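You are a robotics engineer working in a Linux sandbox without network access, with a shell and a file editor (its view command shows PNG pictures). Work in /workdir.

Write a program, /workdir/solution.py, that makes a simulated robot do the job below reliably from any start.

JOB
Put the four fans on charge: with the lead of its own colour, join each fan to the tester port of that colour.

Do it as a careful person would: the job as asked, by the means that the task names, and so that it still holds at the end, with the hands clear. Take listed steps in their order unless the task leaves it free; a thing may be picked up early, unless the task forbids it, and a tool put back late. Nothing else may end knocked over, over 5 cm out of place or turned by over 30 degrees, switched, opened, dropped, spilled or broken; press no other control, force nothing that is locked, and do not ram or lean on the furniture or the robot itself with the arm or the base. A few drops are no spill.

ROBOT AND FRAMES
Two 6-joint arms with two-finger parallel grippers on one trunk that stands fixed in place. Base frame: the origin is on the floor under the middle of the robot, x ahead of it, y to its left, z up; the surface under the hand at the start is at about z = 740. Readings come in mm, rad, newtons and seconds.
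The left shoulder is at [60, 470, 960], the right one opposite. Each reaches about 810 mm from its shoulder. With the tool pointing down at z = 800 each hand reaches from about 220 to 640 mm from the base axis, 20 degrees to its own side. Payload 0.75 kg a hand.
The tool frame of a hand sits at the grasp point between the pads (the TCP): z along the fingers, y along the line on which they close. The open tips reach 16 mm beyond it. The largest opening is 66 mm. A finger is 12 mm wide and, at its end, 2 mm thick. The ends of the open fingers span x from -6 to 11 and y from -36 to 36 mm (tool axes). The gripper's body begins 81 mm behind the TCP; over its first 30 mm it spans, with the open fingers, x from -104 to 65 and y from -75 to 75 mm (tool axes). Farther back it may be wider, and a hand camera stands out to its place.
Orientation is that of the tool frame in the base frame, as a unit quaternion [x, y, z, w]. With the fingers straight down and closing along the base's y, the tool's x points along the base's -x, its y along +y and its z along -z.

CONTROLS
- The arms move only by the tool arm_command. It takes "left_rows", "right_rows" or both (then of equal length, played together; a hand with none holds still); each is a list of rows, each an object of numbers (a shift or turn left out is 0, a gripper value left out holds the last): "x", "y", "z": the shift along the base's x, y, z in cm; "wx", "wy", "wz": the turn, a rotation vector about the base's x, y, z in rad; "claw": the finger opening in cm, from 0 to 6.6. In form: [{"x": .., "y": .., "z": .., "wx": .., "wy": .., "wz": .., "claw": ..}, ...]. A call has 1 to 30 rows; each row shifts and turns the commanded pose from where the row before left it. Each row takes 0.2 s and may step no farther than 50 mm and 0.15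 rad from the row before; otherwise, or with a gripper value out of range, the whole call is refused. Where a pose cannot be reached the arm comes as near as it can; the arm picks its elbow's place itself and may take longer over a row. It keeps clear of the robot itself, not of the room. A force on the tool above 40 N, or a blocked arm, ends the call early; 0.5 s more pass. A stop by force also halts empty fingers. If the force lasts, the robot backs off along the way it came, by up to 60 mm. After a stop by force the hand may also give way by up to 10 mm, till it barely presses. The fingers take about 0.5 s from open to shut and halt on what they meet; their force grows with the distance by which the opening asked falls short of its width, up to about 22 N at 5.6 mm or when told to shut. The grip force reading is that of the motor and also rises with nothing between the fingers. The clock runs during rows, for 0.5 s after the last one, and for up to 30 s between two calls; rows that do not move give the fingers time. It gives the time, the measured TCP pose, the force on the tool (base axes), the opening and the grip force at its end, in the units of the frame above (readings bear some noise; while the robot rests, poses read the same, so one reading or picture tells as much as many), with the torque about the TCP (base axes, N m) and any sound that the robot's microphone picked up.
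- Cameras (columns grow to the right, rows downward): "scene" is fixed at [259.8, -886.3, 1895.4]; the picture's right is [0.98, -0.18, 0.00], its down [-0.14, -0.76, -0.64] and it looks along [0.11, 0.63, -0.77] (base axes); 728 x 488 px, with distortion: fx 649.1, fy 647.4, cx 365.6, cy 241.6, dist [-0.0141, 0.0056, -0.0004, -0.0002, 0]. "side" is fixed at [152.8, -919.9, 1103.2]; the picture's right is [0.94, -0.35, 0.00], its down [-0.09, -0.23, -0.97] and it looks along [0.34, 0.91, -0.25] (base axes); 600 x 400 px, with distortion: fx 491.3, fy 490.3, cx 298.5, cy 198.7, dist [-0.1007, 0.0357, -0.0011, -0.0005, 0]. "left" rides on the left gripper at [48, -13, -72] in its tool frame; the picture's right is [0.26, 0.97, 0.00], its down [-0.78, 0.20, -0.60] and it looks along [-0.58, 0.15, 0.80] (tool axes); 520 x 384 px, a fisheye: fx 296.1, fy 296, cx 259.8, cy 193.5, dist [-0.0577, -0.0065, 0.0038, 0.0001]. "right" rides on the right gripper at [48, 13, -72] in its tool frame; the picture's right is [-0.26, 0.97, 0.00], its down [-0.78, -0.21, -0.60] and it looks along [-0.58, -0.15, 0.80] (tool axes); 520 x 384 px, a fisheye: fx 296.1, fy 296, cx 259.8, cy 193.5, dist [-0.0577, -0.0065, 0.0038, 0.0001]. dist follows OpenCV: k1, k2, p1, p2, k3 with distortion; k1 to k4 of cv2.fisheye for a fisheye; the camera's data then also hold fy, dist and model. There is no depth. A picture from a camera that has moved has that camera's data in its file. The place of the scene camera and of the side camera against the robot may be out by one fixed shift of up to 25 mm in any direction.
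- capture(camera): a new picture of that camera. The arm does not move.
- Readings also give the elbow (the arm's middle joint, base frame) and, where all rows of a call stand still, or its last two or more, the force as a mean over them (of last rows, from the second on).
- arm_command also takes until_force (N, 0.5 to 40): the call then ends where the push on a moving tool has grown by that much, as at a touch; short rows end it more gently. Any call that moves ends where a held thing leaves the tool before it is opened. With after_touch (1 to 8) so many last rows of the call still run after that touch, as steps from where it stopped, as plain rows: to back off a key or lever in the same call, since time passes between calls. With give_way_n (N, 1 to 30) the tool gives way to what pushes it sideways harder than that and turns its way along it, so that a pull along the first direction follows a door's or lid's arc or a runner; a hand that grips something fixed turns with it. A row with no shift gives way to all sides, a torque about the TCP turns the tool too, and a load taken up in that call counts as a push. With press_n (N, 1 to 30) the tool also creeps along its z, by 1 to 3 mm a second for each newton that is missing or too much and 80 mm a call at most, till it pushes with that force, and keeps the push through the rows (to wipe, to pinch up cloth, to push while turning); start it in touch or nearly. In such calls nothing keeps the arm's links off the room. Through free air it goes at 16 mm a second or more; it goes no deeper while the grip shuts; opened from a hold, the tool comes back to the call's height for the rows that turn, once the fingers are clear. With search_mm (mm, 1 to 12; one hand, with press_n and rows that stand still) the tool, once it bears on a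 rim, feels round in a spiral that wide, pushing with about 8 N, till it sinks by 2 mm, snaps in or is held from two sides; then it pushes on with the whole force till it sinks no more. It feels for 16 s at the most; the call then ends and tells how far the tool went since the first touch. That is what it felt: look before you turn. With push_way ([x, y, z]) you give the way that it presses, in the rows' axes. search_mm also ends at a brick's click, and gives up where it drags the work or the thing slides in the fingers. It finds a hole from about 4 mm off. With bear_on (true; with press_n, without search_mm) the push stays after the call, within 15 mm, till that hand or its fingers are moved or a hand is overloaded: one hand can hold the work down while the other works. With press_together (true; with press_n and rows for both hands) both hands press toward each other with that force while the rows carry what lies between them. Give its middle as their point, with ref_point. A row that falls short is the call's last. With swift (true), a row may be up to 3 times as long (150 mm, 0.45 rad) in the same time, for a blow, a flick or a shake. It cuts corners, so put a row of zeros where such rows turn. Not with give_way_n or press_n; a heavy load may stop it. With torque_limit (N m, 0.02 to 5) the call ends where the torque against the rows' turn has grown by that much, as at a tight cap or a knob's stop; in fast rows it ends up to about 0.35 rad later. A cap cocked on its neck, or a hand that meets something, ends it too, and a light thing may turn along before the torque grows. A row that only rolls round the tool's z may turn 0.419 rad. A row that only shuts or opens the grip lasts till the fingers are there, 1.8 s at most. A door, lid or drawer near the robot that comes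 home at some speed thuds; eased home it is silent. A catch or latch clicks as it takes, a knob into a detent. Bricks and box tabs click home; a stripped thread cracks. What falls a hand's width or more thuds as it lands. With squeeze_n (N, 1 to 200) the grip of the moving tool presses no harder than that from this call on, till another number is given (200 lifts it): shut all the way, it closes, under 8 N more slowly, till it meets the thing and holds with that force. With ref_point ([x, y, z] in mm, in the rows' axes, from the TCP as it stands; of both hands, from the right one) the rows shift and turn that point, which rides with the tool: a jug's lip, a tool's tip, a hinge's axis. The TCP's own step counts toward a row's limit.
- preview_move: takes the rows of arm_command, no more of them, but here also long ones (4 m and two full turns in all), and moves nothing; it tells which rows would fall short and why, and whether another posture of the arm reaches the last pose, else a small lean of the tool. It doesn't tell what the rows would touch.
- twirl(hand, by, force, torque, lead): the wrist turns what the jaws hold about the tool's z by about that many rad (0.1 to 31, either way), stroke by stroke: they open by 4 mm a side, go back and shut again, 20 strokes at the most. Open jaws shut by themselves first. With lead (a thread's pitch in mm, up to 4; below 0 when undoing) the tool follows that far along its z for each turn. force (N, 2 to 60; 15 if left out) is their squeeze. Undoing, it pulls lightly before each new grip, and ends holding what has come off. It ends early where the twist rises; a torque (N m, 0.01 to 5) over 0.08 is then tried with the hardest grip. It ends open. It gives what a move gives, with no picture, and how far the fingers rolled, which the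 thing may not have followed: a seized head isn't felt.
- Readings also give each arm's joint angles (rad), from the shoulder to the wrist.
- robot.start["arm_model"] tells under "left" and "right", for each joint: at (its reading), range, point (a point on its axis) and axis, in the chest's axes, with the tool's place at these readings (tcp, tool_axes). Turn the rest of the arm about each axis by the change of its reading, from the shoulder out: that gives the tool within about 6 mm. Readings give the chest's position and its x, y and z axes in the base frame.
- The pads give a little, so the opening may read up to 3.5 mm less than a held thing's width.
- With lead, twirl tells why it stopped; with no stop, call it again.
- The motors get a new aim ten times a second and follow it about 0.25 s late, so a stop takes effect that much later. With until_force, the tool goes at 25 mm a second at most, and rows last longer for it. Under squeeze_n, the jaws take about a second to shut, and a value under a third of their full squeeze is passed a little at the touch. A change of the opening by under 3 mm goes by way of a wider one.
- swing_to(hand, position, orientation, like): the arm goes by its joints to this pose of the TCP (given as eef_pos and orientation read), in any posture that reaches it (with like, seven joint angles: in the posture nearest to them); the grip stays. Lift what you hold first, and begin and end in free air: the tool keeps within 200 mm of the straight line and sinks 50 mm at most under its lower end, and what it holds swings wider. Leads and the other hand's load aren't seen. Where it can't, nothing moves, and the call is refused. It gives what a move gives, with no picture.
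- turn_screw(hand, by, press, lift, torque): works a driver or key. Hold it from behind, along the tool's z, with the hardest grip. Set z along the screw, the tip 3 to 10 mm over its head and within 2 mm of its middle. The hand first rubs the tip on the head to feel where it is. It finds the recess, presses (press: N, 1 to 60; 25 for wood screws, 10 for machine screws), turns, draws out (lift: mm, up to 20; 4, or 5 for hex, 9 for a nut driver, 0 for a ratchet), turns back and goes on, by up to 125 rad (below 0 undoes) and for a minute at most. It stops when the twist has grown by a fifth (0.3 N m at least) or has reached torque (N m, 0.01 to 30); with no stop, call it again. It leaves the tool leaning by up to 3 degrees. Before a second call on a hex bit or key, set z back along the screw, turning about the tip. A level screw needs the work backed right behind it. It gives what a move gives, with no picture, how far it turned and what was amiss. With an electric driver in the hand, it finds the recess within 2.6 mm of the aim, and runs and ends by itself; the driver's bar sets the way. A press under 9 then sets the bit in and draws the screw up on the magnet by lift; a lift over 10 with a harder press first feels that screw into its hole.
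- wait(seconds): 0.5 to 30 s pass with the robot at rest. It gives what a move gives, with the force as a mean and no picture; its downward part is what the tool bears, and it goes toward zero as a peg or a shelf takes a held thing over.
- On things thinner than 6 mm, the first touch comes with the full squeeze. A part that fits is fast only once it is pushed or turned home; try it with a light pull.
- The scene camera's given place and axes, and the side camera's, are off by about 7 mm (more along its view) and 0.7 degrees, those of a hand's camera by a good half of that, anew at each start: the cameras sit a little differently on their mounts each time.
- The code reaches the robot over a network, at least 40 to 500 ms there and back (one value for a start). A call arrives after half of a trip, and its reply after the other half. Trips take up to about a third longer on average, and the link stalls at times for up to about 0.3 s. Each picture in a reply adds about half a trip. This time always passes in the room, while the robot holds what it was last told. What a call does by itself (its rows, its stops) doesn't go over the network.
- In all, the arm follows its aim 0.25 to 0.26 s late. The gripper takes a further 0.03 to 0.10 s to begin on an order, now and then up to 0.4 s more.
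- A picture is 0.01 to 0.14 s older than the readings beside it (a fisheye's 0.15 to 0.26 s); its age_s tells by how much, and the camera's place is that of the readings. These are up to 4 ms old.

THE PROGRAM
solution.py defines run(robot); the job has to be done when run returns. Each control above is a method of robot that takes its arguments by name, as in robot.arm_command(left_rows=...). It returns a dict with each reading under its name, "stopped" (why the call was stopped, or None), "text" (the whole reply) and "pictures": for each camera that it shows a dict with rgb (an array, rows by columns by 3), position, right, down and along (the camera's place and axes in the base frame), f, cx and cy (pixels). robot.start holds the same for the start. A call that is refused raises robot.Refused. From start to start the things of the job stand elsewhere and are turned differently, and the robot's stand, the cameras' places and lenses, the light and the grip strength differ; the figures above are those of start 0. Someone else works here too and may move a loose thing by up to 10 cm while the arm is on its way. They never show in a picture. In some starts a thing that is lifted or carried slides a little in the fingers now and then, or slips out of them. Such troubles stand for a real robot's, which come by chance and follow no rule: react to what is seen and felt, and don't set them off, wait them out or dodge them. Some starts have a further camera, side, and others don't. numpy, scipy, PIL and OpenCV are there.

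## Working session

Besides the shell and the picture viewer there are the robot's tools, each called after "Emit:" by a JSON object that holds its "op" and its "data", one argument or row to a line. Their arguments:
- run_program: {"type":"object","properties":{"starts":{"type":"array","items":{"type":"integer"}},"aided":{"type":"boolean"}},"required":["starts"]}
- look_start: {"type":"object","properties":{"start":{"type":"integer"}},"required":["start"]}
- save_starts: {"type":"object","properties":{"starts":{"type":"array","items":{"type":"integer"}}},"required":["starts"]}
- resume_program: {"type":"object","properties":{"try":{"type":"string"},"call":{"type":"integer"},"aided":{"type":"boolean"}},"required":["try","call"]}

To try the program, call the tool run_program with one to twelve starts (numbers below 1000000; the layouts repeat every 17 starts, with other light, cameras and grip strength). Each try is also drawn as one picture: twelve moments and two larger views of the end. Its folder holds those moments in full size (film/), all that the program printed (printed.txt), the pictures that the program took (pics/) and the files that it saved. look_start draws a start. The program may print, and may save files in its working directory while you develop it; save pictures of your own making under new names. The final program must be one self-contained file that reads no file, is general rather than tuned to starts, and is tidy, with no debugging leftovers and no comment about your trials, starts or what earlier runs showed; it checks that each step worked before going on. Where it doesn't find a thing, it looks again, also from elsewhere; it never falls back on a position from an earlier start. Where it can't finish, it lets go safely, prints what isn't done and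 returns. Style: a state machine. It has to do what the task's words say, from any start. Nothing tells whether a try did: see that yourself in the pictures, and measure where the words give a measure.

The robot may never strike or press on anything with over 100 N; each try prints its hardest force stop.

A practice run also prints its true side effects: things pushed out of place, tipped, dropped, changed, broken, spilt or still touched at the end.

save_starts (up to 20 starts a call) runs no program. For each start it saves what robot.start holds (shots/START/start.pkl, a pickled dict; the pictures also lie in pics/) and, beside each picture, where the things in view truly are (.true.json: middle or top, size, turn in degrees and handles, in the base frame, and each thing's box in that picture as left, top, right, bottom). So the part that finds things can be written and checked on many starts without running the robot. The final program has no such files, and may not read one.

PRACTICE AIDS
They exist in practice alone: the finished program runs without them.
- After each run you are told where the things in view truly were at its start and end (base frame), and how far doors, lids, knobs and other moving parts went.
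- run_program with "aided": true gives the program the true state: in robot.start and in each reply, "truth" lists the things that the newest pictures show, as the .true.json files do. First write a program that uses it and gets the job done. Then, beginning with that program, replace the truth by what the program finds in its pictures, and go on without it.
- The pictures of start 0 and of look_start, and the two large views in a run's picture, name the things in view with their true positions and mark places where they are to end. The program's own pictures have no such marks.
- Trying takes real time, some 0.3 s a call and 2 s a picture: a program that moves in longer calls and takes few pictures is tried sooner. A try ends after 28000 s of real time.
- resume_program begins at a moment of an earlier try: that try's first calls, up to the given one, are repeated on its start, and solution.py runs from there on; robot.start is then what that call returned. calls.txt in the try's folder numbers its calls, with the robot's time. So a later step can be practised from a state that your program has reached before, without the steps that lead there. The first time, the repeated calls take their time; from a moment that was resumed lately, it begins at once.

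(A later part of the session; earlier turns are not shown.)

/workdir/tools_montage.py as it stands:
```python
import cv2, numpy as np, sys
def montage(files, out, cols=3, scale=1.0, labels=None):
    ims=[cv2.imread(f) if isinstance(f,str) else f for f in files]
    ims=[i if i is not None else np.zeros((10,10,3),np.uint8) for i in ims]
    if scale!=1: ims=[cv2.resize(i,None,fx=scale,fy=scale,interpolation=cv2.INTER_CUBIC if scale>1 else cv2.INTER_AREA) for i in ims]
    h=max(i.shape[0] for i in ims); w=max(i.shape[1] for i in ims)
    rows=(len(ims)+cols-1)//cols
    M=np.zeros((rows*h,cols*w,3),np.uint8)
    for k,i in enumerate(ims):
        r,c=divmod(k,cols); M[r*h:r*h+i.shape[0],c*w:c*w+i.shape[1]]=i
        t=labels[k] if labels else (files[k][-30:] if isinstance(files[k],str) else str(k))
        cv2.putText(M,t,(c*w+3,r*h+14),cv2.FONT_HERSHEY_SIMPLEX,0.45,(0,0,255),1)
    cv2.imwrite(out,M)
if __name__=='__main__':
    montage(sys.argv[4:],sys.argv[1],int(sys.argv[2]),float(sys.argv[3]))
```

```bash
cd /workdir && cat src/h_hands.py
```

```text
# ---------------------------------------------------------------- handling the plugs

SQUEEZE = 0.9  # By so much the opening reads less than the width of a held plug.
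SNUG = 1.5  # The least gap to a plug with which a finger can come down beside it.
LOW_HEIGHT = 70.0
SOCKET_OPENING, LAYING_OPENING = 28.0, 36.0
TOPPLING_ROLL = 0.7
FLEXES = 0.45 + np.linspace(1.3, 0, 14) * (-1) ** np.arange(14)  # Nose up, in line with the drooping cable.
WRIST_ROLL = np.eye(6)[5]
CARRIER = hand_pose((0, 0, 0), 0, LEAN)
BY_ITS_SIDES, ACROSS_CORNERS, EDGEWISE = (0.0, 0.3), (0.25, 0.9), (0.7, np.pi / 2)


def hand_at(seat, kind):
    """The hand's pose with a plug that has this pose."""
    return seat @ shifted(CARRIER, (-GRIP_BEHIND, 0, -PLUGS[kind].height / 2))


def feel_of(opening, kind):
    """The least and the most by which a plug is rolled in fingers that stop at this opening; None if it is no plug."""
    shape, width = PLUGS[kind], opening + SQUEEZE
    if not shape.height - 2 < width < np.hypot(shape.width, shape.height) + 0.1:
        return None
    if abs(width - shape.width) < 1.2:
        return BY_ITS_SIDES
    return ACROSS_CORNERS if width > shape.width else EDGEWISE


class Worker(Surveyor):
    """The things that a hand can do with a plug. Each tells whether it worked."""

    map = None

    def look(self, arm):
        view = arm.look()
        self.map.note(self.past_plugs(arm, view))
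        return view

    def arms_by_nearness(self, place):
        return sorted(self.arms.values(), key=lambda arm: np.linalg.norm(arm.shoulder - place))

    def look_at(self, spot):
        for arm in self.arms_by_nearness(spot):
            pose = self.room.viewpoint(arm, spot)
            if pose is not None and self.travel(arm, pose, opening=66):
                self.look(arm)
                return

    def search(self, wanted, looks):
        """Look at the likeliest places until these plugs have all shown."""
        self.map.unseen = self.map.open.copy()
        spot = min((arm.tip for arm in self.arms.values()), key=lambda tip: tip[2])
        for _ in range(looks):
            spot = self.map.likeliest([key for key in wanted if not self.map.find(*key)], spot)
            if spot is None:
                break
            self.look_at(spot)

    def arms_for(self, colour, kind):
        """The arms that reach this plug's socket, the nearer one first."""
        pose = hand_at(self.seat_of(colour, kind), kind)
        ends = [shifted(pose, x * X) for x in (-75, 6)]
        return [arm for arm in self.arms_by_nearness(pose[:3, 3])
                if all(arm.posture_for(end) is not None for end in ends)]

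    def plugging_grip(self, plug, roll=0.0):
        return cheapest(self.room.plugging_grip(arm, plug, roll) for arm in self.arms_for(*plug[:2]))

    def hover(self, grip, height):
        """Go to just above a grip with the fingers shut. If there is no way there, other grips are to be tried."""
        arm, pose = grip.arm, hover_over(grip.pose)
        arrived = self.travel(arm, pose, height, opening=0)
        if not arrived:
            arm.dead_ends.append(arm.angles_for(pose))
        return arrived

    def look_closely(self, arm, plug):
        """Look at the plug under the shut fingers, and open them if they hide it. Gives it as it shows."""
        self.map.forget(lambda other: gap_between(other.pose, plug.pose) < 9)
        view = self.look(arm)
        seen = self.sighting(*plug[:2])
        clear = seen and seen.distance < CLOSE_UP and seen.score > 0.7
        if not clear and self.room.clearance(arm, arm.angles, 50) > 4 and arm.grip(50):
            view = self.look(arm)
            seen = max(filter(None, (self.sighting(*plug[:2]), seen)), key=lambda plug: plug.score, default=None)
            arm.grip(0)
        return seen or (plug if shows_plug(view, plug) else None)

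    def sighting(self, colour, kind):
        plug = self.map.find(colour, kind)
        return plug and plug._replace(kind=kind)

    def arms_near(self, plug):
        return [arm for arm in self.arms.values() if np.linalg.norm(plug.pose[:3, 3] - arm.shoulder) < 800]

    def any_grip(self, plug, opening):
        return cheapest(self.room.any_grip(arm, plug, opening) for arm in self.arms_near(plug))

    def pressing_grip(self, plug):
        return cheapest(self.room.pressing_grip(arm, plug) for arm in self.arms_near(plug))

    def straddle(self, grip, plug):
        """Bring the fingers down on both sides of a plug. Gives the plug as it then shows, or None.

        They come in a straight line, so that no joint has to reverse against its friction, and
        they open only just above the plug, so that no lead that arches over it gets between them.
        Where a cable lies beside the plug, the finger on that side has to go in between the two.
        """
        arm, shape = grip.arm, PLUGS[plug.kind]
        upward = upward_of(grip.pose)
        rise = max(0, level_of(plug) - carry(grip.pose, finger_points(grip.opening))[:, 2].min() - 0.5) / upward[2]
        centred = inverse(footprint(plug.pose)) @ shifted(grip.pose, rise * upward)
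        spares = np.full(2, (grip.opening - shape.width) / 2)  # To the plug's left and to its right.
        for _ in range(3):
            hold = shifted(centred, (spares[0] - spares[1]) / 2 * Y)
            goal = footprint(plug.pose) @ hold
            above = shifted(goal, (2 * depth_of(shape, plug.pose[:3, :3]) + 6 - rise) * upward)
            if not (arm.move(shifted(above, 14 * upward), above, stride=12) and arm.grip(shape.width + spares.sum())
                    and arm.settle(goal, 1.2)):
                return None
            view = arm.look()
            seen = fit_plug(view.past_other_leads(plug.colour), plug, spread(3, 3, 0.5, 0.03, 0.05, 0.1), (14, 8, 4),
                            view.lead_mask(plug.colour))
            if seen.score < 0.4:
                return plug
            plug = seen
            along, aside, up = carry(inverse(footprint(plug.pose)), arm.tip) - carry(hold, TIP)
            astride = -5 < along < 3.5 and all((-aside, aside) < np.maximum(spares - 1.5, 2)) and up < 4.5
            crowded = cables_in_jaws(view, plug, arm.pose, arm.opening) & (spares > SNUG)
            if astride and not crowded.any():
                return plug
            spares[crowded] = SNUG
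            arm.move(shifted(arm.pose, 25 * upward), touching=True)
        return None

    def pinch(self, arm, plug):
        """Shut the fingers on the plug between them; a rolled hand sinks as its lower finger leaves the table.

        Gives what the fingers feel.
        """
        loose = PLUGS[plug.kind].width + 3
        sink = (arm.opening - loose) / 2 * abs(arm.pose[2, 1])
        if sink > 1.2 and arm.grip(loose):
            arm.settle(shifted(arm.pose, -sink * upward_of(arm.pose)), 0.5)
        arm.relax()
        shut = any(arm.grip(0, rest=3) for _ in range(2))
        arm.relax()
        return feel_of(arm.opening, plug.kind) if shut else None

    def lift(self, arm, plug):
        """Take up the plug that the fingers have pinched. The jaws have centred it and turned it square to them."""
        shape = PLUGS[plug.kind]
        across = arm.pose[:3, 1] * np.sign(arm.pose[:3, 1] @ footprint(plug.pose)[:3, 1])
        ahead = turn(yaw_of(plug.pose) * Z) @ turn(max(0, tilt_of(plug)[0]) * Y) @ X
        normal = unit(np.cross(ahead, across))
        place = plug.pose[:3, 3] - arm.tip
        place += (shape.height / 2 + 0.2 - place @ normal) * normal - (place @ across) * across
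        pose = frame(np.array([np.cross(across, normal), across, normal]).T, arm.tip + place)
        arm.held = plug._replace(pose=inverse(arm.pose) @ pose)
        self.map.forget(lambda other: gap_between(other.pose, plug.pose) < 9)
        arm.move(hover_over(arm.pose), stride=15)

    def still_holds(self, arm):
        """Whether the fingers have anything between them. If not, the plug is to be sought below them."""
        if arm.held and arm.opening < 2:
            self.map.hints[arm.held[:2]] = arm.tip
            self.let_go(arm, 30)
        return arm.held is not None

    def let_go(self, arm, opening, way_off=hover_over):
        """Open the fingers and draw them off. The lead's other end may have been dragged along meanwhile."""
        if arm.held:
            colour, arm.held = arm.held.colour, None
            self.map.forget(lambda plug: plug.colour == colour)
        arm.relax()
        arm.grip(opening)
        arm.move(way_off(arm.pose), stride=15)

    def holds_by_sides(self, arm):
        return feel_of(arm.opening, arm.held.kind) == BY_ITS_SIDES

    def holds_well(self, arm, view):
        """Whether this picture shows the plug sitting in the fingers so that it can be plugged in."""
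        plug = fit_held_plug(view, arm.held, arm.mount)
        if plug.score > 0.45:
            arm.held = plug
        ahead, _, height, _, pitch, _ = step_to(CARRIER @ arm.held.pose, np.eye(4))
        return self.holds_by_sides(arm) and -4.3 < ahead < 11 and -1 < height < 11 and -0.22 < pitch < 0.33

    def plugging_pose(self, arm, place):
        """The tool pose with the held plug's nose at a place, and as straight as the room under the heads allows."""
        askew = step_to(CARRIER @ arm.held.pose, np.eye(4))[3:]
        rotation = turn(-np.clip(askew, (-0.04, -0.06, -0.05), (0.04, 0.2, 0.05))) @ CARRIER[:3, :3]
        return frame(rotation, place - rotation @ nose_of(arm.held))

    def mouth_of(self, plug):
        return carry(self.seat_of(*plug[:2]), PLUGS[plug.kind].length / 2 * X)

    def stand_off(self, plug):
        """How far before its socket a plug can wait: the hand's camera has to stay off the robot's stand."""
        return np.clip(self.mouth_of(plug)[0] - self.room.stand_edge - 168, 26, 62)

    def waiting_pose(self, arm):
        return self.plugging_pose(arm, self.mouth_of(arm.held) - self.stand_off(arm.held) * X)

    def bring_to_socket(self, arm):
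        """A wide plug goes low, so that the other end stays on the table, unless leads arch over the way."""
        arches = any(kind == "narrow" for _, kind in [arm.held[:2], *self.room.seated])
        return self.travel(arm, self.waiting_pose(arm), CRUISE_HEIGHT if arches else LOW_HEIGHT)

    def back_off(self, arm):
        arm.relax()
        arm.move(shifted(arm.pose, -20 * X), stride=5, touching=True)
        arm.move(self.waiting_pose(arm), stride=15, rest=1)

    def line_up(self, arm, offset):
        """Come up to the socket and measure where it is. Gives the place that the nose has to enter, or None."""
        mouth = self.mouth_of(arm.held) + offset
        far = min(52, self.stand_off(arm.held))
        near = min(22, far - 10)
        if not (arm.run_up(self.plugging_pose(arm, mouth - near * X), (near - far) * X)
                and arm.creep(nose_of(arm.held), mouth - max(10, near - 10) * X)):
            return None
        view = arm.look()
        if not (self.track(arm, view) and self.holds_well(arm, view)):
            return None
        return mouth + self.fan_shift(arm, view, arm.held.colour) if arm.held.kind == "narrow" else mouth

    def push_home(self, arm, mouth):
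        """Creep into the socket and push ever harder till the plug snaps in; give up where it bears on the rim."""
        nose, idle_force = nose_of(arm.held), arm.force[0]
        arm.heard.discard("snap")
        if not all(arm.creep(nose, mouth + depth * X) for depth in (-6, -1.5, 3)):
            return False
        for _ in range(10):
            entered = carry(arm.pose, nose)[0] - mouth[0] > 2.8
            too_hard = idle_force - arm.force[0] > (26 if entered else 12)
            if "snap" in arm.heard or too_hard or not arm.push(nose, X, 3 * X):
                break
        return "snap" in arm.heard

    def leave_in_socket(self, arm):
        plug = Plug(*arm.held[:2], self.seat_of(*arm.held[:2]))
        self.let_go(arm, SOCKET_OPENING, drawn_back)
        arm.move(shifted(arm.pose, (-30, 0, 25)))
        self.room.seated[plug[:2]] = plug

    def take_from_socket(self, arm, plug):
        """Pull a plug straight out of its socket."""
        pose = hand_at(plug.pose, plug.kind)
        if not (self.travel(arm, drawn_back(pose), opening=0) and arm.grip(SOCKET_OPENING)
                and self.track(arm, arm.look())):
            return False
        if not (arm.run_up(pose, -20 * pose[:3, 2]) and self.pinch(arm, plug) == BY_ITS_SIDES):
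            self.let_go(arm, SOCKET_OPENING, drawn_back)
            return False
        del self.room.seated[plug[:2]]
        arm.held = plug._replace(pose=inverse(pose) @ plug.pose)
        arm.move(shifted(arm.pose, -min(50, self.stand_off(plug) + 5) * X), stride=5, touching=True)
        arm.heard.clear()
        return self.still_holds(arm)

    def draw_out(self, arm):
        """Take the held plug far out to the side and then high up, which draws the other end into the open."""
        y = np.sign(arm.tip[1]) * 540
        for xs, z in (((110, 60), 70), ((40, -30), 430)):
            goals = [goal for place in ((x, y, z) for x in xs)
                     for goal in (shifted(arm.pose, place - arm.tip), hand_pose(place, 0, LEAN), hand_pose(place))]
            goal = next((goal for goal in goals if self.room.room_at(arm, goal, arm.opening) > 12), None)
            if goal is None or not self.travel(arm, goal, z):
                return False
        return True

    def laying_places(self, plug):
        """Places and their costs. Good ones are new, free, close by and not far back.

        A lead that is plugged in should be nearly stretched, since a slack one curls and turns its plug on edge.
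        """
        cells = self.map.cells[::5, ::5].reshape(-1, 3) * (1, 1, 0)
        free = self.map.free_radius(plug)[::5, ::5].ravel()
        away = np.linalg.norm(cells - plug.pose[:3, 3], axis=1)
        costs = np.abs(away - 70) / 150 + np.maximum(0, 50 - free) / 12 + np.maximum(0, cells[:, 0] - 40) / 120
        if self.room.anchor_of(plug):
            slack = self.room.slack(plug, cells)
            costs += np.maximum(0, 20 - slack) + np.maximum(0, slack - 45) / 40
        if plug.kind == "narrow":
            costs += 3 * under_arches(cells * (1, 0.9, 1))
        good = (free > 20) & (away > 35) & (np.abs(cells[:, 1]) < 480) & (costs < 14)
        return cells[good], costs[good]

    def laying_choices(self, plug):
        """Level poses on the table for a plug, and their costs, the best first. It should head away from its cable."""
        source = carry(footprint((self.room.anchor_of(plug) or plug).pose), -130 * X)
        choices = []
        for (cell, cost), yaw in product(zip(*self.laying_places(plug)), np.arange(16) * np.pi / 8):
            away = np.arctan2(cell[1] - source[1], cell[0] - source[0])
            cost += 0.35 * abs(wrap(yaw - yaw_of(plug.pose))) + 0.7 * abs(wrap(yaw - away))
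            choices.append((frame(turn(yaw * Z), cell), cost))
        return sorted(choices, key=lambda choice: choice[1])

    def handy_place(self, arm, plug):
        """The hand's pose for laying the held plug where a good plugging grip can be had."""
        hand = shifted(inverse(arm.held.pose), PLUGS[plug.kind].height / 2 * Z)
        hand = shifted(hand, max(0, -carry(hand, finger_points(arm.opening))[:, 2].min()) * Z)
        inserters, opening = self.arms_for(*plug[:2]), PLUGS[plug.kind].width + 17
        pickups = [hand_pose(ahead * X, skew, LEAN) for ahead, skew in ((0, 0), (15, 0.3), (15, -0.3))]
        for place, _ in self.laying_choices(plug):
            handy = any(all(self.room.room_at(other, place @ pickup, opening) > 14 for pickup in pickups)
                        for other in inserters)
            pose = place @ hand
            if handy and self.room.check_grip(arm, pose, LAYING_OPENING, 0) and self.glide_to(arm, pose):
                return pose
        return None

    def free_part(self, arm, way):
        """The poses of a way up to the first that the arm has no room for or cannot go on to."""
        free, before = [], None
        for pose in way:
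            angles = arm.posture_for(pose)
            if self.room.room_at(arm, pose, arm.opening) < 8 or free and np.abs(angles - before).max() > 0.7:
                break
            free, before = free + [pose], angles
        return free

    def glide_to(self, arm, pose):
        """A way down that draws the held plug forward, so that its cable comes to lie flat; None if blocked."""
        back = 45 * Z - 70 * heading(yaw_of(pose @ arm.held.pose))
        way = [shifted(pose, share * back + 12 * Z) for share in (1, 0.5, 0)]
        return way if len(self.free_part(arm, way)) == len(way) else None

    def wringing_way(self, arm, plug):
        """Poses that roll the held plug from its edge toward its face, as far as can be, over a place to lay it."""
        feel, tilt = feel_of(arm.opening, plug.kind) or EDGEWISE, tilt_of(plug)[1]
        rolls = np.arange(TOPPLING_ROLL, feel[1], 0.2)
        signs = (-np.sign(tilt),) if BY_ITS_SIDES[1] < abs(tilt) < 1.1 else (1, -1)
        ways = [[frame(turn(sign * roll * X), (115 * roll - 55) * Z) @ inverse(arm.held.pose) for roll in rolls]
                for sign in signs]
        best, least = [], np.inf
        for (place, cost), way in product(self.laying_choices(plug)[:1200], ways):
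            if cost >= least:
                break
            way = self.free_part(arm, [place @ pose for pose in way])
            if way:
                cost += 2 * max(0, np.abs(arm.angles_for(way[0]) - arm.angles).max() - 1.5)
            while way and cost + 1.5 * (len(rolls) - len(way)) < least:
                if self.can_flex(arm, way[-1]):
                    best, least = way, cost + 1.5 * (len(rolls) - len(way))
                way = way[:-1]
        return best

    def flexing_postures(self, arm, pose):
        """Postures that swing the hand at a pose to and fro about its own axis, less and less."""
        angles = arm.angles_for(pose)
        nose_up = np.sign(np.cross(arm.chain.forward(angles)[2][5], (pose @ arm.held.pose)[:3, 0])[2])
        return angles + nose_up * FLEXES[:, None] * WRIST_ROLL

    def can_flex(self, arm, pose):
        swings = self.flexing_postures(arm, pose)
        return (all(map(arm.chain.allows, swings[4:6])) and not under_arches(pose[:3, 3] - 150 * pose[:3, 2])
                and all(self.room.clearance(arm, angles, arm.opening) > 8 for angles in np.linspace(*swings[:2], 7)))

    def wring(self, arm, plug):
        """Undo the twist that keeps a plug on edge, and let it go: a flexed cable keeps the roll it is held at."""
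        way = self.wringing_way(arm, plug)
        if not (way and self.travel(arm, way[0], LOW_HEIGHT) and arm.move(*way, stride=20)):
            return False
        swings = np.clip(self.flexing_postures(arm, way[-1]), *arm.chain.limits.T)
        if not (arm.follow(swings) and arm.move(*way[::-1], stride=20) and self.still_holds(arm)):
            return False
        arm.settle(way[0], 12)
        self.map.hints[plug[:2]] = arm.tip
        self.let_go(arm, LAYING_OPENING, drawn_back)
        return True

    def lay_down(self, arm, pose):
        way = self.glide_to(arm, pose) or [hover_over(pose), shifted(pose, 12 * Z)]
        if not (self.travel(arm, way[0], LOW_HEIGHT) and arm.move(*way[1:], stride=15) and self.still_holds(arm)):
            return False
        arm.settle(pose, -1)
        self.map.hints[arm.held[:2]] = arm.tip
        self.let_go(arm, LAYING_OPENING)
        return True

    def drag(self, grip, plug):
        """Press on a plug with shut fingers and slide it to where it has more room."""
        arm, place = grip.arm, plug.pose[:3, 3]
        others = [other.pose[:3, 3] for other in self.map.neighbours(plug)]

        def worth(shift):
            way = place + np.linspace(0.3, 1, 4)[:, None] * shift
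            room = min(self.room.room_at(arm, shifted(grip.pose, share * shift), 0) for share in (0.35, 0.7, 1))
            if room < 4 or self.room.distance(way + 3 * Z).min() < 6 or self.room.slack(plug, way[-1]) < -30:
                return -np.inf
            apart = np.min([np.full(4, 45.0)] + [np.linalg.norm(way - other, axis=1) for other in others], 0)
            return min(room, 50) + min(self.room.distance(way[-1:])[0], 70) + apart.mean() + apart.min()

        shift = max((length * heading(yaw) for length in (90, 50) for yaw in np.arange(12) * np.pi / 6), key=worth)
        if np.isinf(worth(shift)):
            return False
        pressed = shifted(grip.pose, -np.clip(2 + 6 * arm.give(), 4, 9) * Z)
        done = (arm.move(shifted(grip.pose, 8 * Z), stride=14) and arm.move(pressed, stride=6, touching=True)
                and arm.move(shifted(pressed, shift), stride=12, touching=True))
        self.map.forget(lambda other: other.colour == plug.colour)
        self.map.hints[plug[:2]] = arm.tip
        arm.move(hover_over(arm.pose), stride=15, touching=True)
        return done

    def faulty_sockets(self):
        """The plugs that the pictures show to be gone from their sockets, and those that they show askew."""
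        seated = self.room.seated
        verdicts, askew = {key: [] for key in seated}, []
        for side, aside in product((1, -1), (110, 55, 170)):
            keys = [key for key in seated if side * seated[key].pose[1, 3] > 0 and not any(verdicts[key])]
            pose = hand_pose((-70, side * aside, 200), 0, 0.1)
            for arm in self.arms_by_nearness(pose[:3, 3]):
                if keys and self.travel(arm, pose, 200, opening=66):
                    view = arm.look()
                    tracked = self.track(arm, view)
                    for key in keys:
                        verdicts[key].append(shows_plug(view, seated[key]))
                        if tracked and verdicts[key][-1] and key[1] == "wide":
                            askew += filter(None, [askew_plug(view, seated[key])])
                    break
        return [key for key, shown in verdicts.items() if False in shown and True not in shown], askew
```

```bash
cd /workdir && P=runs/059_start211/pics; python3 tools_montage.py v/m211.png 3 1 $P/498_right.png $P/502_right.png $P/513_right.png $P/558_right.png $P/562_right.png $P/583_left.png $P/676_left.png $P/679_left.png $P/549_right.png; cat dev/res.sh; cat dev/stub.py; cat dev/crop.py
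```

```text
#!/bin/bash
# res.sh run start call [limit]
printf "import sys;sys.path.insert(0,'/workdir/dev')\nimport harness\ndef run(robot): harness.main(robot,resume=(($1,$2),$3),limit=${4:-400})\n" > /workdir/solution.py
import sys;sys.path.insert(0,'/workdir/dev')
import harness
def run(robot): harness.main(robot)
import sys,glob,cv2;sys.path.insert(0,'/workdir')
from tools_montage import montage
# crop.py run cols scale x0 y0 x1 y1 calls...
d=glob.glob('/workdir/runs/%s*'%sys.argv[1])[0];cols=int(sys.argv[2]);sc=float(sys.argv[3]);x0,y0,x1,y1=map(int,sys.argv[4:8])
fs=[glob.glob('%s/dbg/%04d_*'%(d,int(n)))[0] for n in sys.argv[8:]]
montage([cv2.imread(f)[y0:y1,x0:x1] for f in fs],'/workdir/v/m.png',cols,sc,labels=[f.split('/')[-1][:-4] for f in fs])
```

View /workdir/v/m211.png

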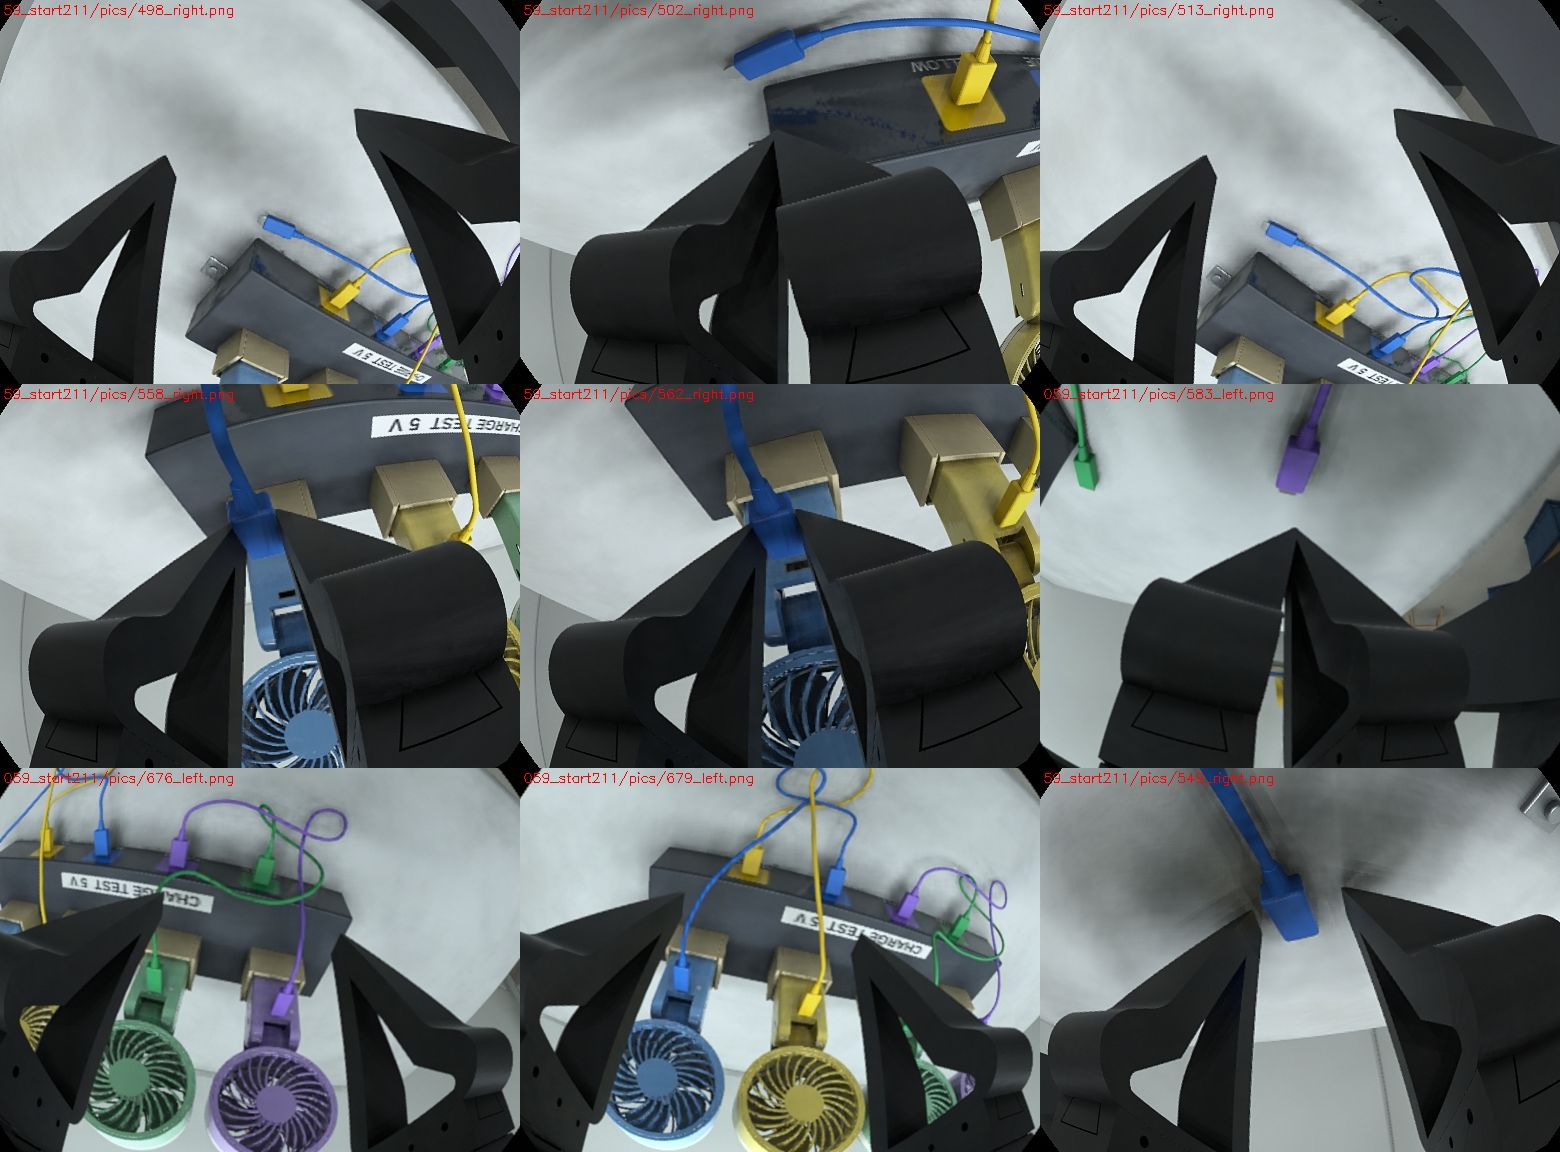

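```bash
cd /workdir && grep -n -A22 "^def askew_plug" src/*.py; grep -n -A16 "^def shows_plug" src/*.py; cat dev/harness.py
```

```text
src/f_find.py:197:def askew_plug(view, plug):
src/f_find.py-198-    """A plug in a port as it shows if its tail has been pulled aside, which levers its shell out; else None."""
src/f_find.py-199-    view = view.past_other_leads(plug.colour)
src/f_find.py-200-    seen = fit_plug(view, plug, spread(1.5, 2, 0.3, 0.02, 0.03, 0.12), (4, 3), view.lead_mask(plug.colour))
src/f_find.py-201-    tail = carry(inverse(plug.pose) @ seen.pose, -PLUGS[plug.kind].length / 2 * X)
src/f_find.py-202-    return seen if seen.score > 0.4 and abs(tail[1]) > 3.3 else None
src/f_find.py-203-
src/f_find.py-204-
src/f_find.py-205-def cables_in_jaws(view, plug, pose, opening):
src/f_find.py-206-    """Whether a cable lies between the fingertips of a hand at this pose: to the plug's left, and to its right."""
src/f_find.py-207-    points = carry(pose, box_points((-3, 11), (-opening / 2, opening / 2), TIP[[2, 2]], 1.0))
src/f_find.py-208-    points[:, 2] = level_of(plug) + 2
src/f_find.py-209-    view = view.without(view.hull_mask(plug_solids(plug), margin=3))
src/f_find.py-210-    leads = view.usable & np.max([view.lead_mask(colour) for colour in HUES], 0)
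src/f_find.py-211-    asides = carry(inverse(footprint(plug.pose)), points[sample(leads, view.project(points), smooth=False) > 0])[:, 1]
src/f_find.py-212-    return np.array([np.count_nonzero(side * asides > 0) > 8 for side in (1, -1)])
src/f_find.py-213-
src/f_find.py-214-
src/f_find.py-215-class TableMap:
src/f_find.py-216-    """What the hand cameras have shown of the table: where the plugs lie and where each lead runs."""
src/f_find.py-217-
src/f_find.py-218-    PITCH = 5.0
src/f_find.py-219-
src/f_find.py:182:def shows_plug(view, plug):
src/f_find.py-183-    """Whether a plug's colour fills the place where it should be; None if too little of that place shows."""
src/f_find.py-184-    view = view.past_other_leads(plug.colour)
src/f_find.py-185-    body, sleeve = (view.hull_mask([solid]) for solid in plug_solids(plug))
src/f_find.py-186-    if np.count_nonzero(body & view.usable) < 0.4 * np.count_nonzero(body) + 20:
src/f_find.py-187-        return None
src/f_find.py-188-    if level_of(plug) < HOLDER_TOP:
src/f_find.py-189-        return view.share(view.lead_mask(plug.colour), body) > 0.66
src/f_find.py-190-    # In front of its fan, a plug stands out only by being more vivid.
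src/f_find.py-191-    handle = view.hull_mask([box_corners(HANDLE_XS[:1], plug.pose[1, 3] + (-17, 17), (100, 145))])
src/f_find.py-192-    vividness = view.hsv[..., 1] * view.hsv[..., 2] * view.colour_mask(plug.colour, 0.1)
src/f_find.py-193-    inside, beside = (vividness[(part & view.usable) > 0] for part in (body, handle & (1 - grown(body | sleeve, 3))))
src/f_find.py-194-    return bool(np.median(inside) > 1.6 * np.median(beside)) if len(beside) else None
src/f_find.py-195-
src/f_find.py-196-
src/f_find.py-197-def askew_plug(view, plug):
src/f_find.py-198-    """A plug in a port as it shows if its tail has been pulled aside, which levers its shell out; else None."""
"""dev runner: logs states, calls and pictures; pickles the job at every state."""
import sys;sys.path.insert(0,'/workdir/dev')
import lib
from lib import *
import os,time,traceback,copy
def P(p):
    e=Rotation.from_matrix(p[:3,:3]).as_euler('ZYX',degrees=True);return '%s ypr%s'%(p[:3,3].round(1),e.round(1))
def PP(p): return 'None' if p is None else '%s%s %s s%.2f d%d'%(p.colour[0],p.kind[0],P(p.pose),p.score,p.distance)
class Link:
    def __init__(s,robot,n0=0): s.r=robot;s.start=robot.start;s.Refused=robot.Refused;s.n=n0;s.last=robot.start;s.pic=None
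    def __getattr__(s,n):
        if n.startswith('__'): raise AttributeError(n)
        def f(**k):
            r=getattr(s.r,n)(**k);s.n+=1
            if n=='preview_move':
                if 'fall short' in r['text']:print('   !call',s.n,'stopped None heard None reach',r['text'][:160])
                return r
            if 'clock' in r:s.last=r
            if n=='capture':s.pic=r
            if r.get('stopped') or r.get('heard') or 'out of reach' in r.get('text',''):
                print('   !call',s.n,'stopped',r.get('stopped'),'heard',r.get('heard'),'reach' if 'out of reach' in r['text'] else '')
            return r
        return f
VIEWS=[];STATE=['']
def flush():
    os.makedirs('dbg',exist_ok=True);os.makedirs('views',exist_ok=True)
    while VIEWS:
        v=VIEWS.pop(0);im=bgr(v,2)
        if hasattr(v,'edges'):overlay(v,v.edges,v.pose,v.fit,2,im)
        if hasattr(v,'fan'):overlay(v,v.fan[0],v.fan[2],v.fan[1],2,im)
        if v.tag=='pick' and v.last:v.plug=v.last[0]
        del v.last
        for p in getattr(v,'found',[])+([v.plug] if hasattr(v,'plug') else []):draw_plug(im,v,p,2)
        if hasattr(v,'held'):draw_plug(im,v,v.held,2,v.mount)
        cv2.imwrite('dbg/%04d_%s.jpg'%(v.n,v.tag),im,[1,85])
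        pickle.dump({k:x for k,x in v.__dict__.items() if k not in('image','hsv','usable','edges','fan')}|{'usable':np.packbits(v.usable)},open('views/%04d_%s.pkl'%(v.n,v.tag),'wb'))
def wrap_(cls,name,after=None,before=None):
    f=getattr(cls,name)
    def g(*a,**k):
        if before:before(*a,**k)
        r=f(*a,**k)
        if after:after(r,*a,**k)
        return r
    g.__name__=name;setattr(cls,name,g)
def instrument():
    def looked(v,arm):
        flush();v.n=arm.robot.n;v.tag=STATE[0];v.mount=arm.mount;v.side=arm.side;v.pic=arm.robot.pic['pictures'][arm.side];v.white=arm.white;v.held0=arm.held;v.opening=arm.opening;v.truth=arm.robot.pic.get('truth');v.found=[];v.last=[];VIEWS.append(v)
    wrap_(Arm,'look',looked)
    f=lib.find_plugs
    def fp(view,*a,**k):
        r=f(view,*a,**k);view.__dict__.setdefault('found',[]).extend(r);return r
    lib.find_plugs=fp
    L={}
    def hook(name,after):
        f=getattr(lib,name)
        def g(*a,**k):
            r=f(*a,**k);after(r,*a,**k);return r
        setattr(lib,name,g)
    hook('fit_edges',lambda r,v,e,pc,*a:L.update(edges=e,fit=r,pc=pc))
    hook('fit_plug',lambda r,v,*a:v.last.__setitem__(slice(None),[r]))
    hook('cables_in_jaws',lambda r,v,*a:r.any() and print('  cable',v.n,r))
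    hook('fit_held_plug',lambda r,v,*a:setattr(v,'held',r))
    hook('shows_plug',lambda r,v,p:(r is not True or STATE[0]!='inspect') and print('  shows',v.n,p[:2],r))
    wrap_(Surveyor,'track',lambda r,s,arm,v,*a:v.__dict__.update(edges=L['edges'],fit=L['fit']))
    wrap_(Surveyor,'fan_shift',lambda r,s,arm,v,c:setattr(v,'fan',(L['edges'],L['fit'],L['pc'](L['fit'].step))))
    wrap_(TableMap,'note',lambda r,m,v,*a:print('  look',v.n,'eye',v.pose[:3,3].round(),' | '.join('%s%s %d,%d,%d s%.2f%s'%(p.colour[0],p.kind[0],*p.pose[:2,3],np.degrees(yaw_of(p.pose)),p.score,' p%d r%d'%tuple(np.degrees(tilt_of(p)))*int(np.abs(tilt_of(p)).max()>.2)+' TOP'*bool(level_of(p))) for p in getattr(v,'found',[]))))
    wrap_(Worker,'look_at',before=lambda s,spot:print('  look_at',spot[:2]))
    wrap_(Surveyor,'go',lambda r,s,arm,goal,*a:(not r or gap_between(goal,arm.pose)>8) and print('  go',arm.side,r,'goal',carry(goal,TIP).round(),'miss',step_to(goal,arm.pose)[:3].round(),'q',arm.angles))
    wrap_(Surveyor,'track',lambda r,s,arm,v,*a:(not r or STATE[0]!='prepare') and print('  track',v.n,r,v.fit.matched.sum(),v.fit.seen.sum(),v.fit.step[:3]))
    wrap_(Surveyor,'fan_shift',lambda r,s,arm,v,c:print('  fan',r,v.fan[1].matched.sum(),v.fan[1].seen.sum()))
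    wrap_(Worker,'straddle',lambda r,s,g,p:print('  straddle','blind' if r is p else PP(r),'tip',g.arm.tip,'rel',None if r is None else carry(inverse(footprint(r.pose)),g.arm.tip),'F',g.arm.force))
    wrap_(Worker,'pinch',lambda r,s,arm,p:print('  grasp',r is not None,'w',arm.opening,'hand roll %d'%np.degrees(np.arcsin(arm.pose[2,1]))))
    wrap_(Worker,'lift',lambda r,s,arm,p:print('  lifted w',arm.opening,P(CARRIER@arm.held.pose)))
    wrap_(Worker,'wring',lambda r,s,arm,p:print('  wring',r))
    wrap_(Worker,'wringing_way',lambda r,s,arm,p:print('  wway',len(r),r and P(r[-1]@arm.held.pose)))
    wrap_(Worker,'take_from_socket',lambda r,s,arm,p:print('  unplug',r,arm.tip))
    wrap_(Worker,'holds_well',lambda r,s,arm,v:print('  held',v.n,r,P(CARRIER@v.held.pose),'s%.2f'%v.held.score,'w',arm.opening))
    M=[None];F=open('follow.txt','w',buffering=1);Q=[0]
    def fb(arm,path,*a,**k):Q[0]=np.array(path[-2]) if len(path)>1 else arm.angles
    wrap_(Arm,'follow',lambda r,arm,path,*a,**k:r and not k.get('touching') and print(arm.sign,*np.r_[Q[0],path[-1],arm.aim,arm.angles].round(5),k.get('stride',40),k.get('rest',0),file=F),fb)
    def ph(s,arm,mouth):M[0]=mouth
    def done(r,s,arm,mouth):M[0]=None;print('  push_home',r,'held',arm.held[:2])
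    wrap_(Worker,'push_home',done,ph)
    def st(tag):return lambda r,arm,pt,*a,**k:M[0] is not None and print('   ',tag,(carry(arm.pose,pt)-M[0]).round(1),'F',arm.force,'w',arm.opening)
    wrap_(Arm,'creep',st('creep'));wrap_(Arm,'push',st('push'))
    wrap_(Worker,'handy_place',lambda r,s,a,p:print('  handy',0.0,None if r is None else P(r@a.held.pose)))
    wrap_(Worker,'draw_out',lambda r,s,a:print('  draw_out',r,a.tip))
    wrap_(Worker,'drag',lambda r,s,g,p:print('  drag',r,'from',p.pose[:2,3],'to',g.arm.tip))
def dump(job,name):
    link=job.robot;job.robot=None
    for a in job.arms.values():a.robot=None;a.reply={k:v for k,v in a.reply.items() if k!='pictures'}
    pur=job.purpose;job.purpose=pur and pur.__name__
    pickle.dump((job,name),open('ck/%04d.pkl'%link.n,'wb'))
    job.robot=link;job.purpose=pur
    for a in job.arms.values():a.robot=link
def main(robot,resume=None,limit=400,hook=None):
    out=sys.stdout;sys.stdout=open('out.txt','w',buffering=1);os.makedirs('ck',exist_ok=True);instrument();cv2.setNumThreads(1)
    if resume:
        d,n=resume;link=Link(robot,n);job,name=pickle.load(open(glob.glob('/workdir/runs/%03d_start%d'%d if isinstance(d,tuple) else '/workdir/runs/%03d_*'%d)[0]+'/ck/%04d.pkl'%n,'rb'))
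        job.__dict__.setdefault('feels',defaultdict(list));job.__dict__.setdefault('restarts',Counter())
        job.robot=link;job.purpose=job.purpose and getattr(job,job.purpose)
        for a in job.arms.values():a.robot=link;a.__dict__.setdefault('refused',[]);a.__dict__.setdefault('dead_ends',[])
        state=getattr(job,name)
    else:
        link=Link(robot);job=Job(link);state=job.prepare
    try:
        for i in range(limit):
            if hook:state=hook(job,state)
            if not state:break
            name=STATE[0]=state.__name__;dump(job,name);t=time.process_time()
            print('== %s call %d t=%.0f'%(name,link.n,link.last['clock']),job.key,'sb %.1f'%job.setbacks[job.key],
                  ('%s %s %s c%.1f'%(PP(job.plug),job.purpose.__name__,job.grip.arm.side,job.grip.cost) if name in('pick','free') else PP(job.plug) if name=='approach' else ''))
            state=state()
            if time.process_time()-t>6:print('  cpu %.1f'%(time.process_time()-t))
    except Exception:
        traceback.print_exc(file=sys.stdout);out.write(traceback.format_exc()[-400:])
    flush();n=len(job.room.seated) if job.room else -1
    print('END seated',n,'calls',link.n,'t',link.last['clock'],dict(job.setbacks));out.write('seated %d t=%.0f sb=%.1f\n'%(n,link.last['clock'],sum(job.setbacks.values())))
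```

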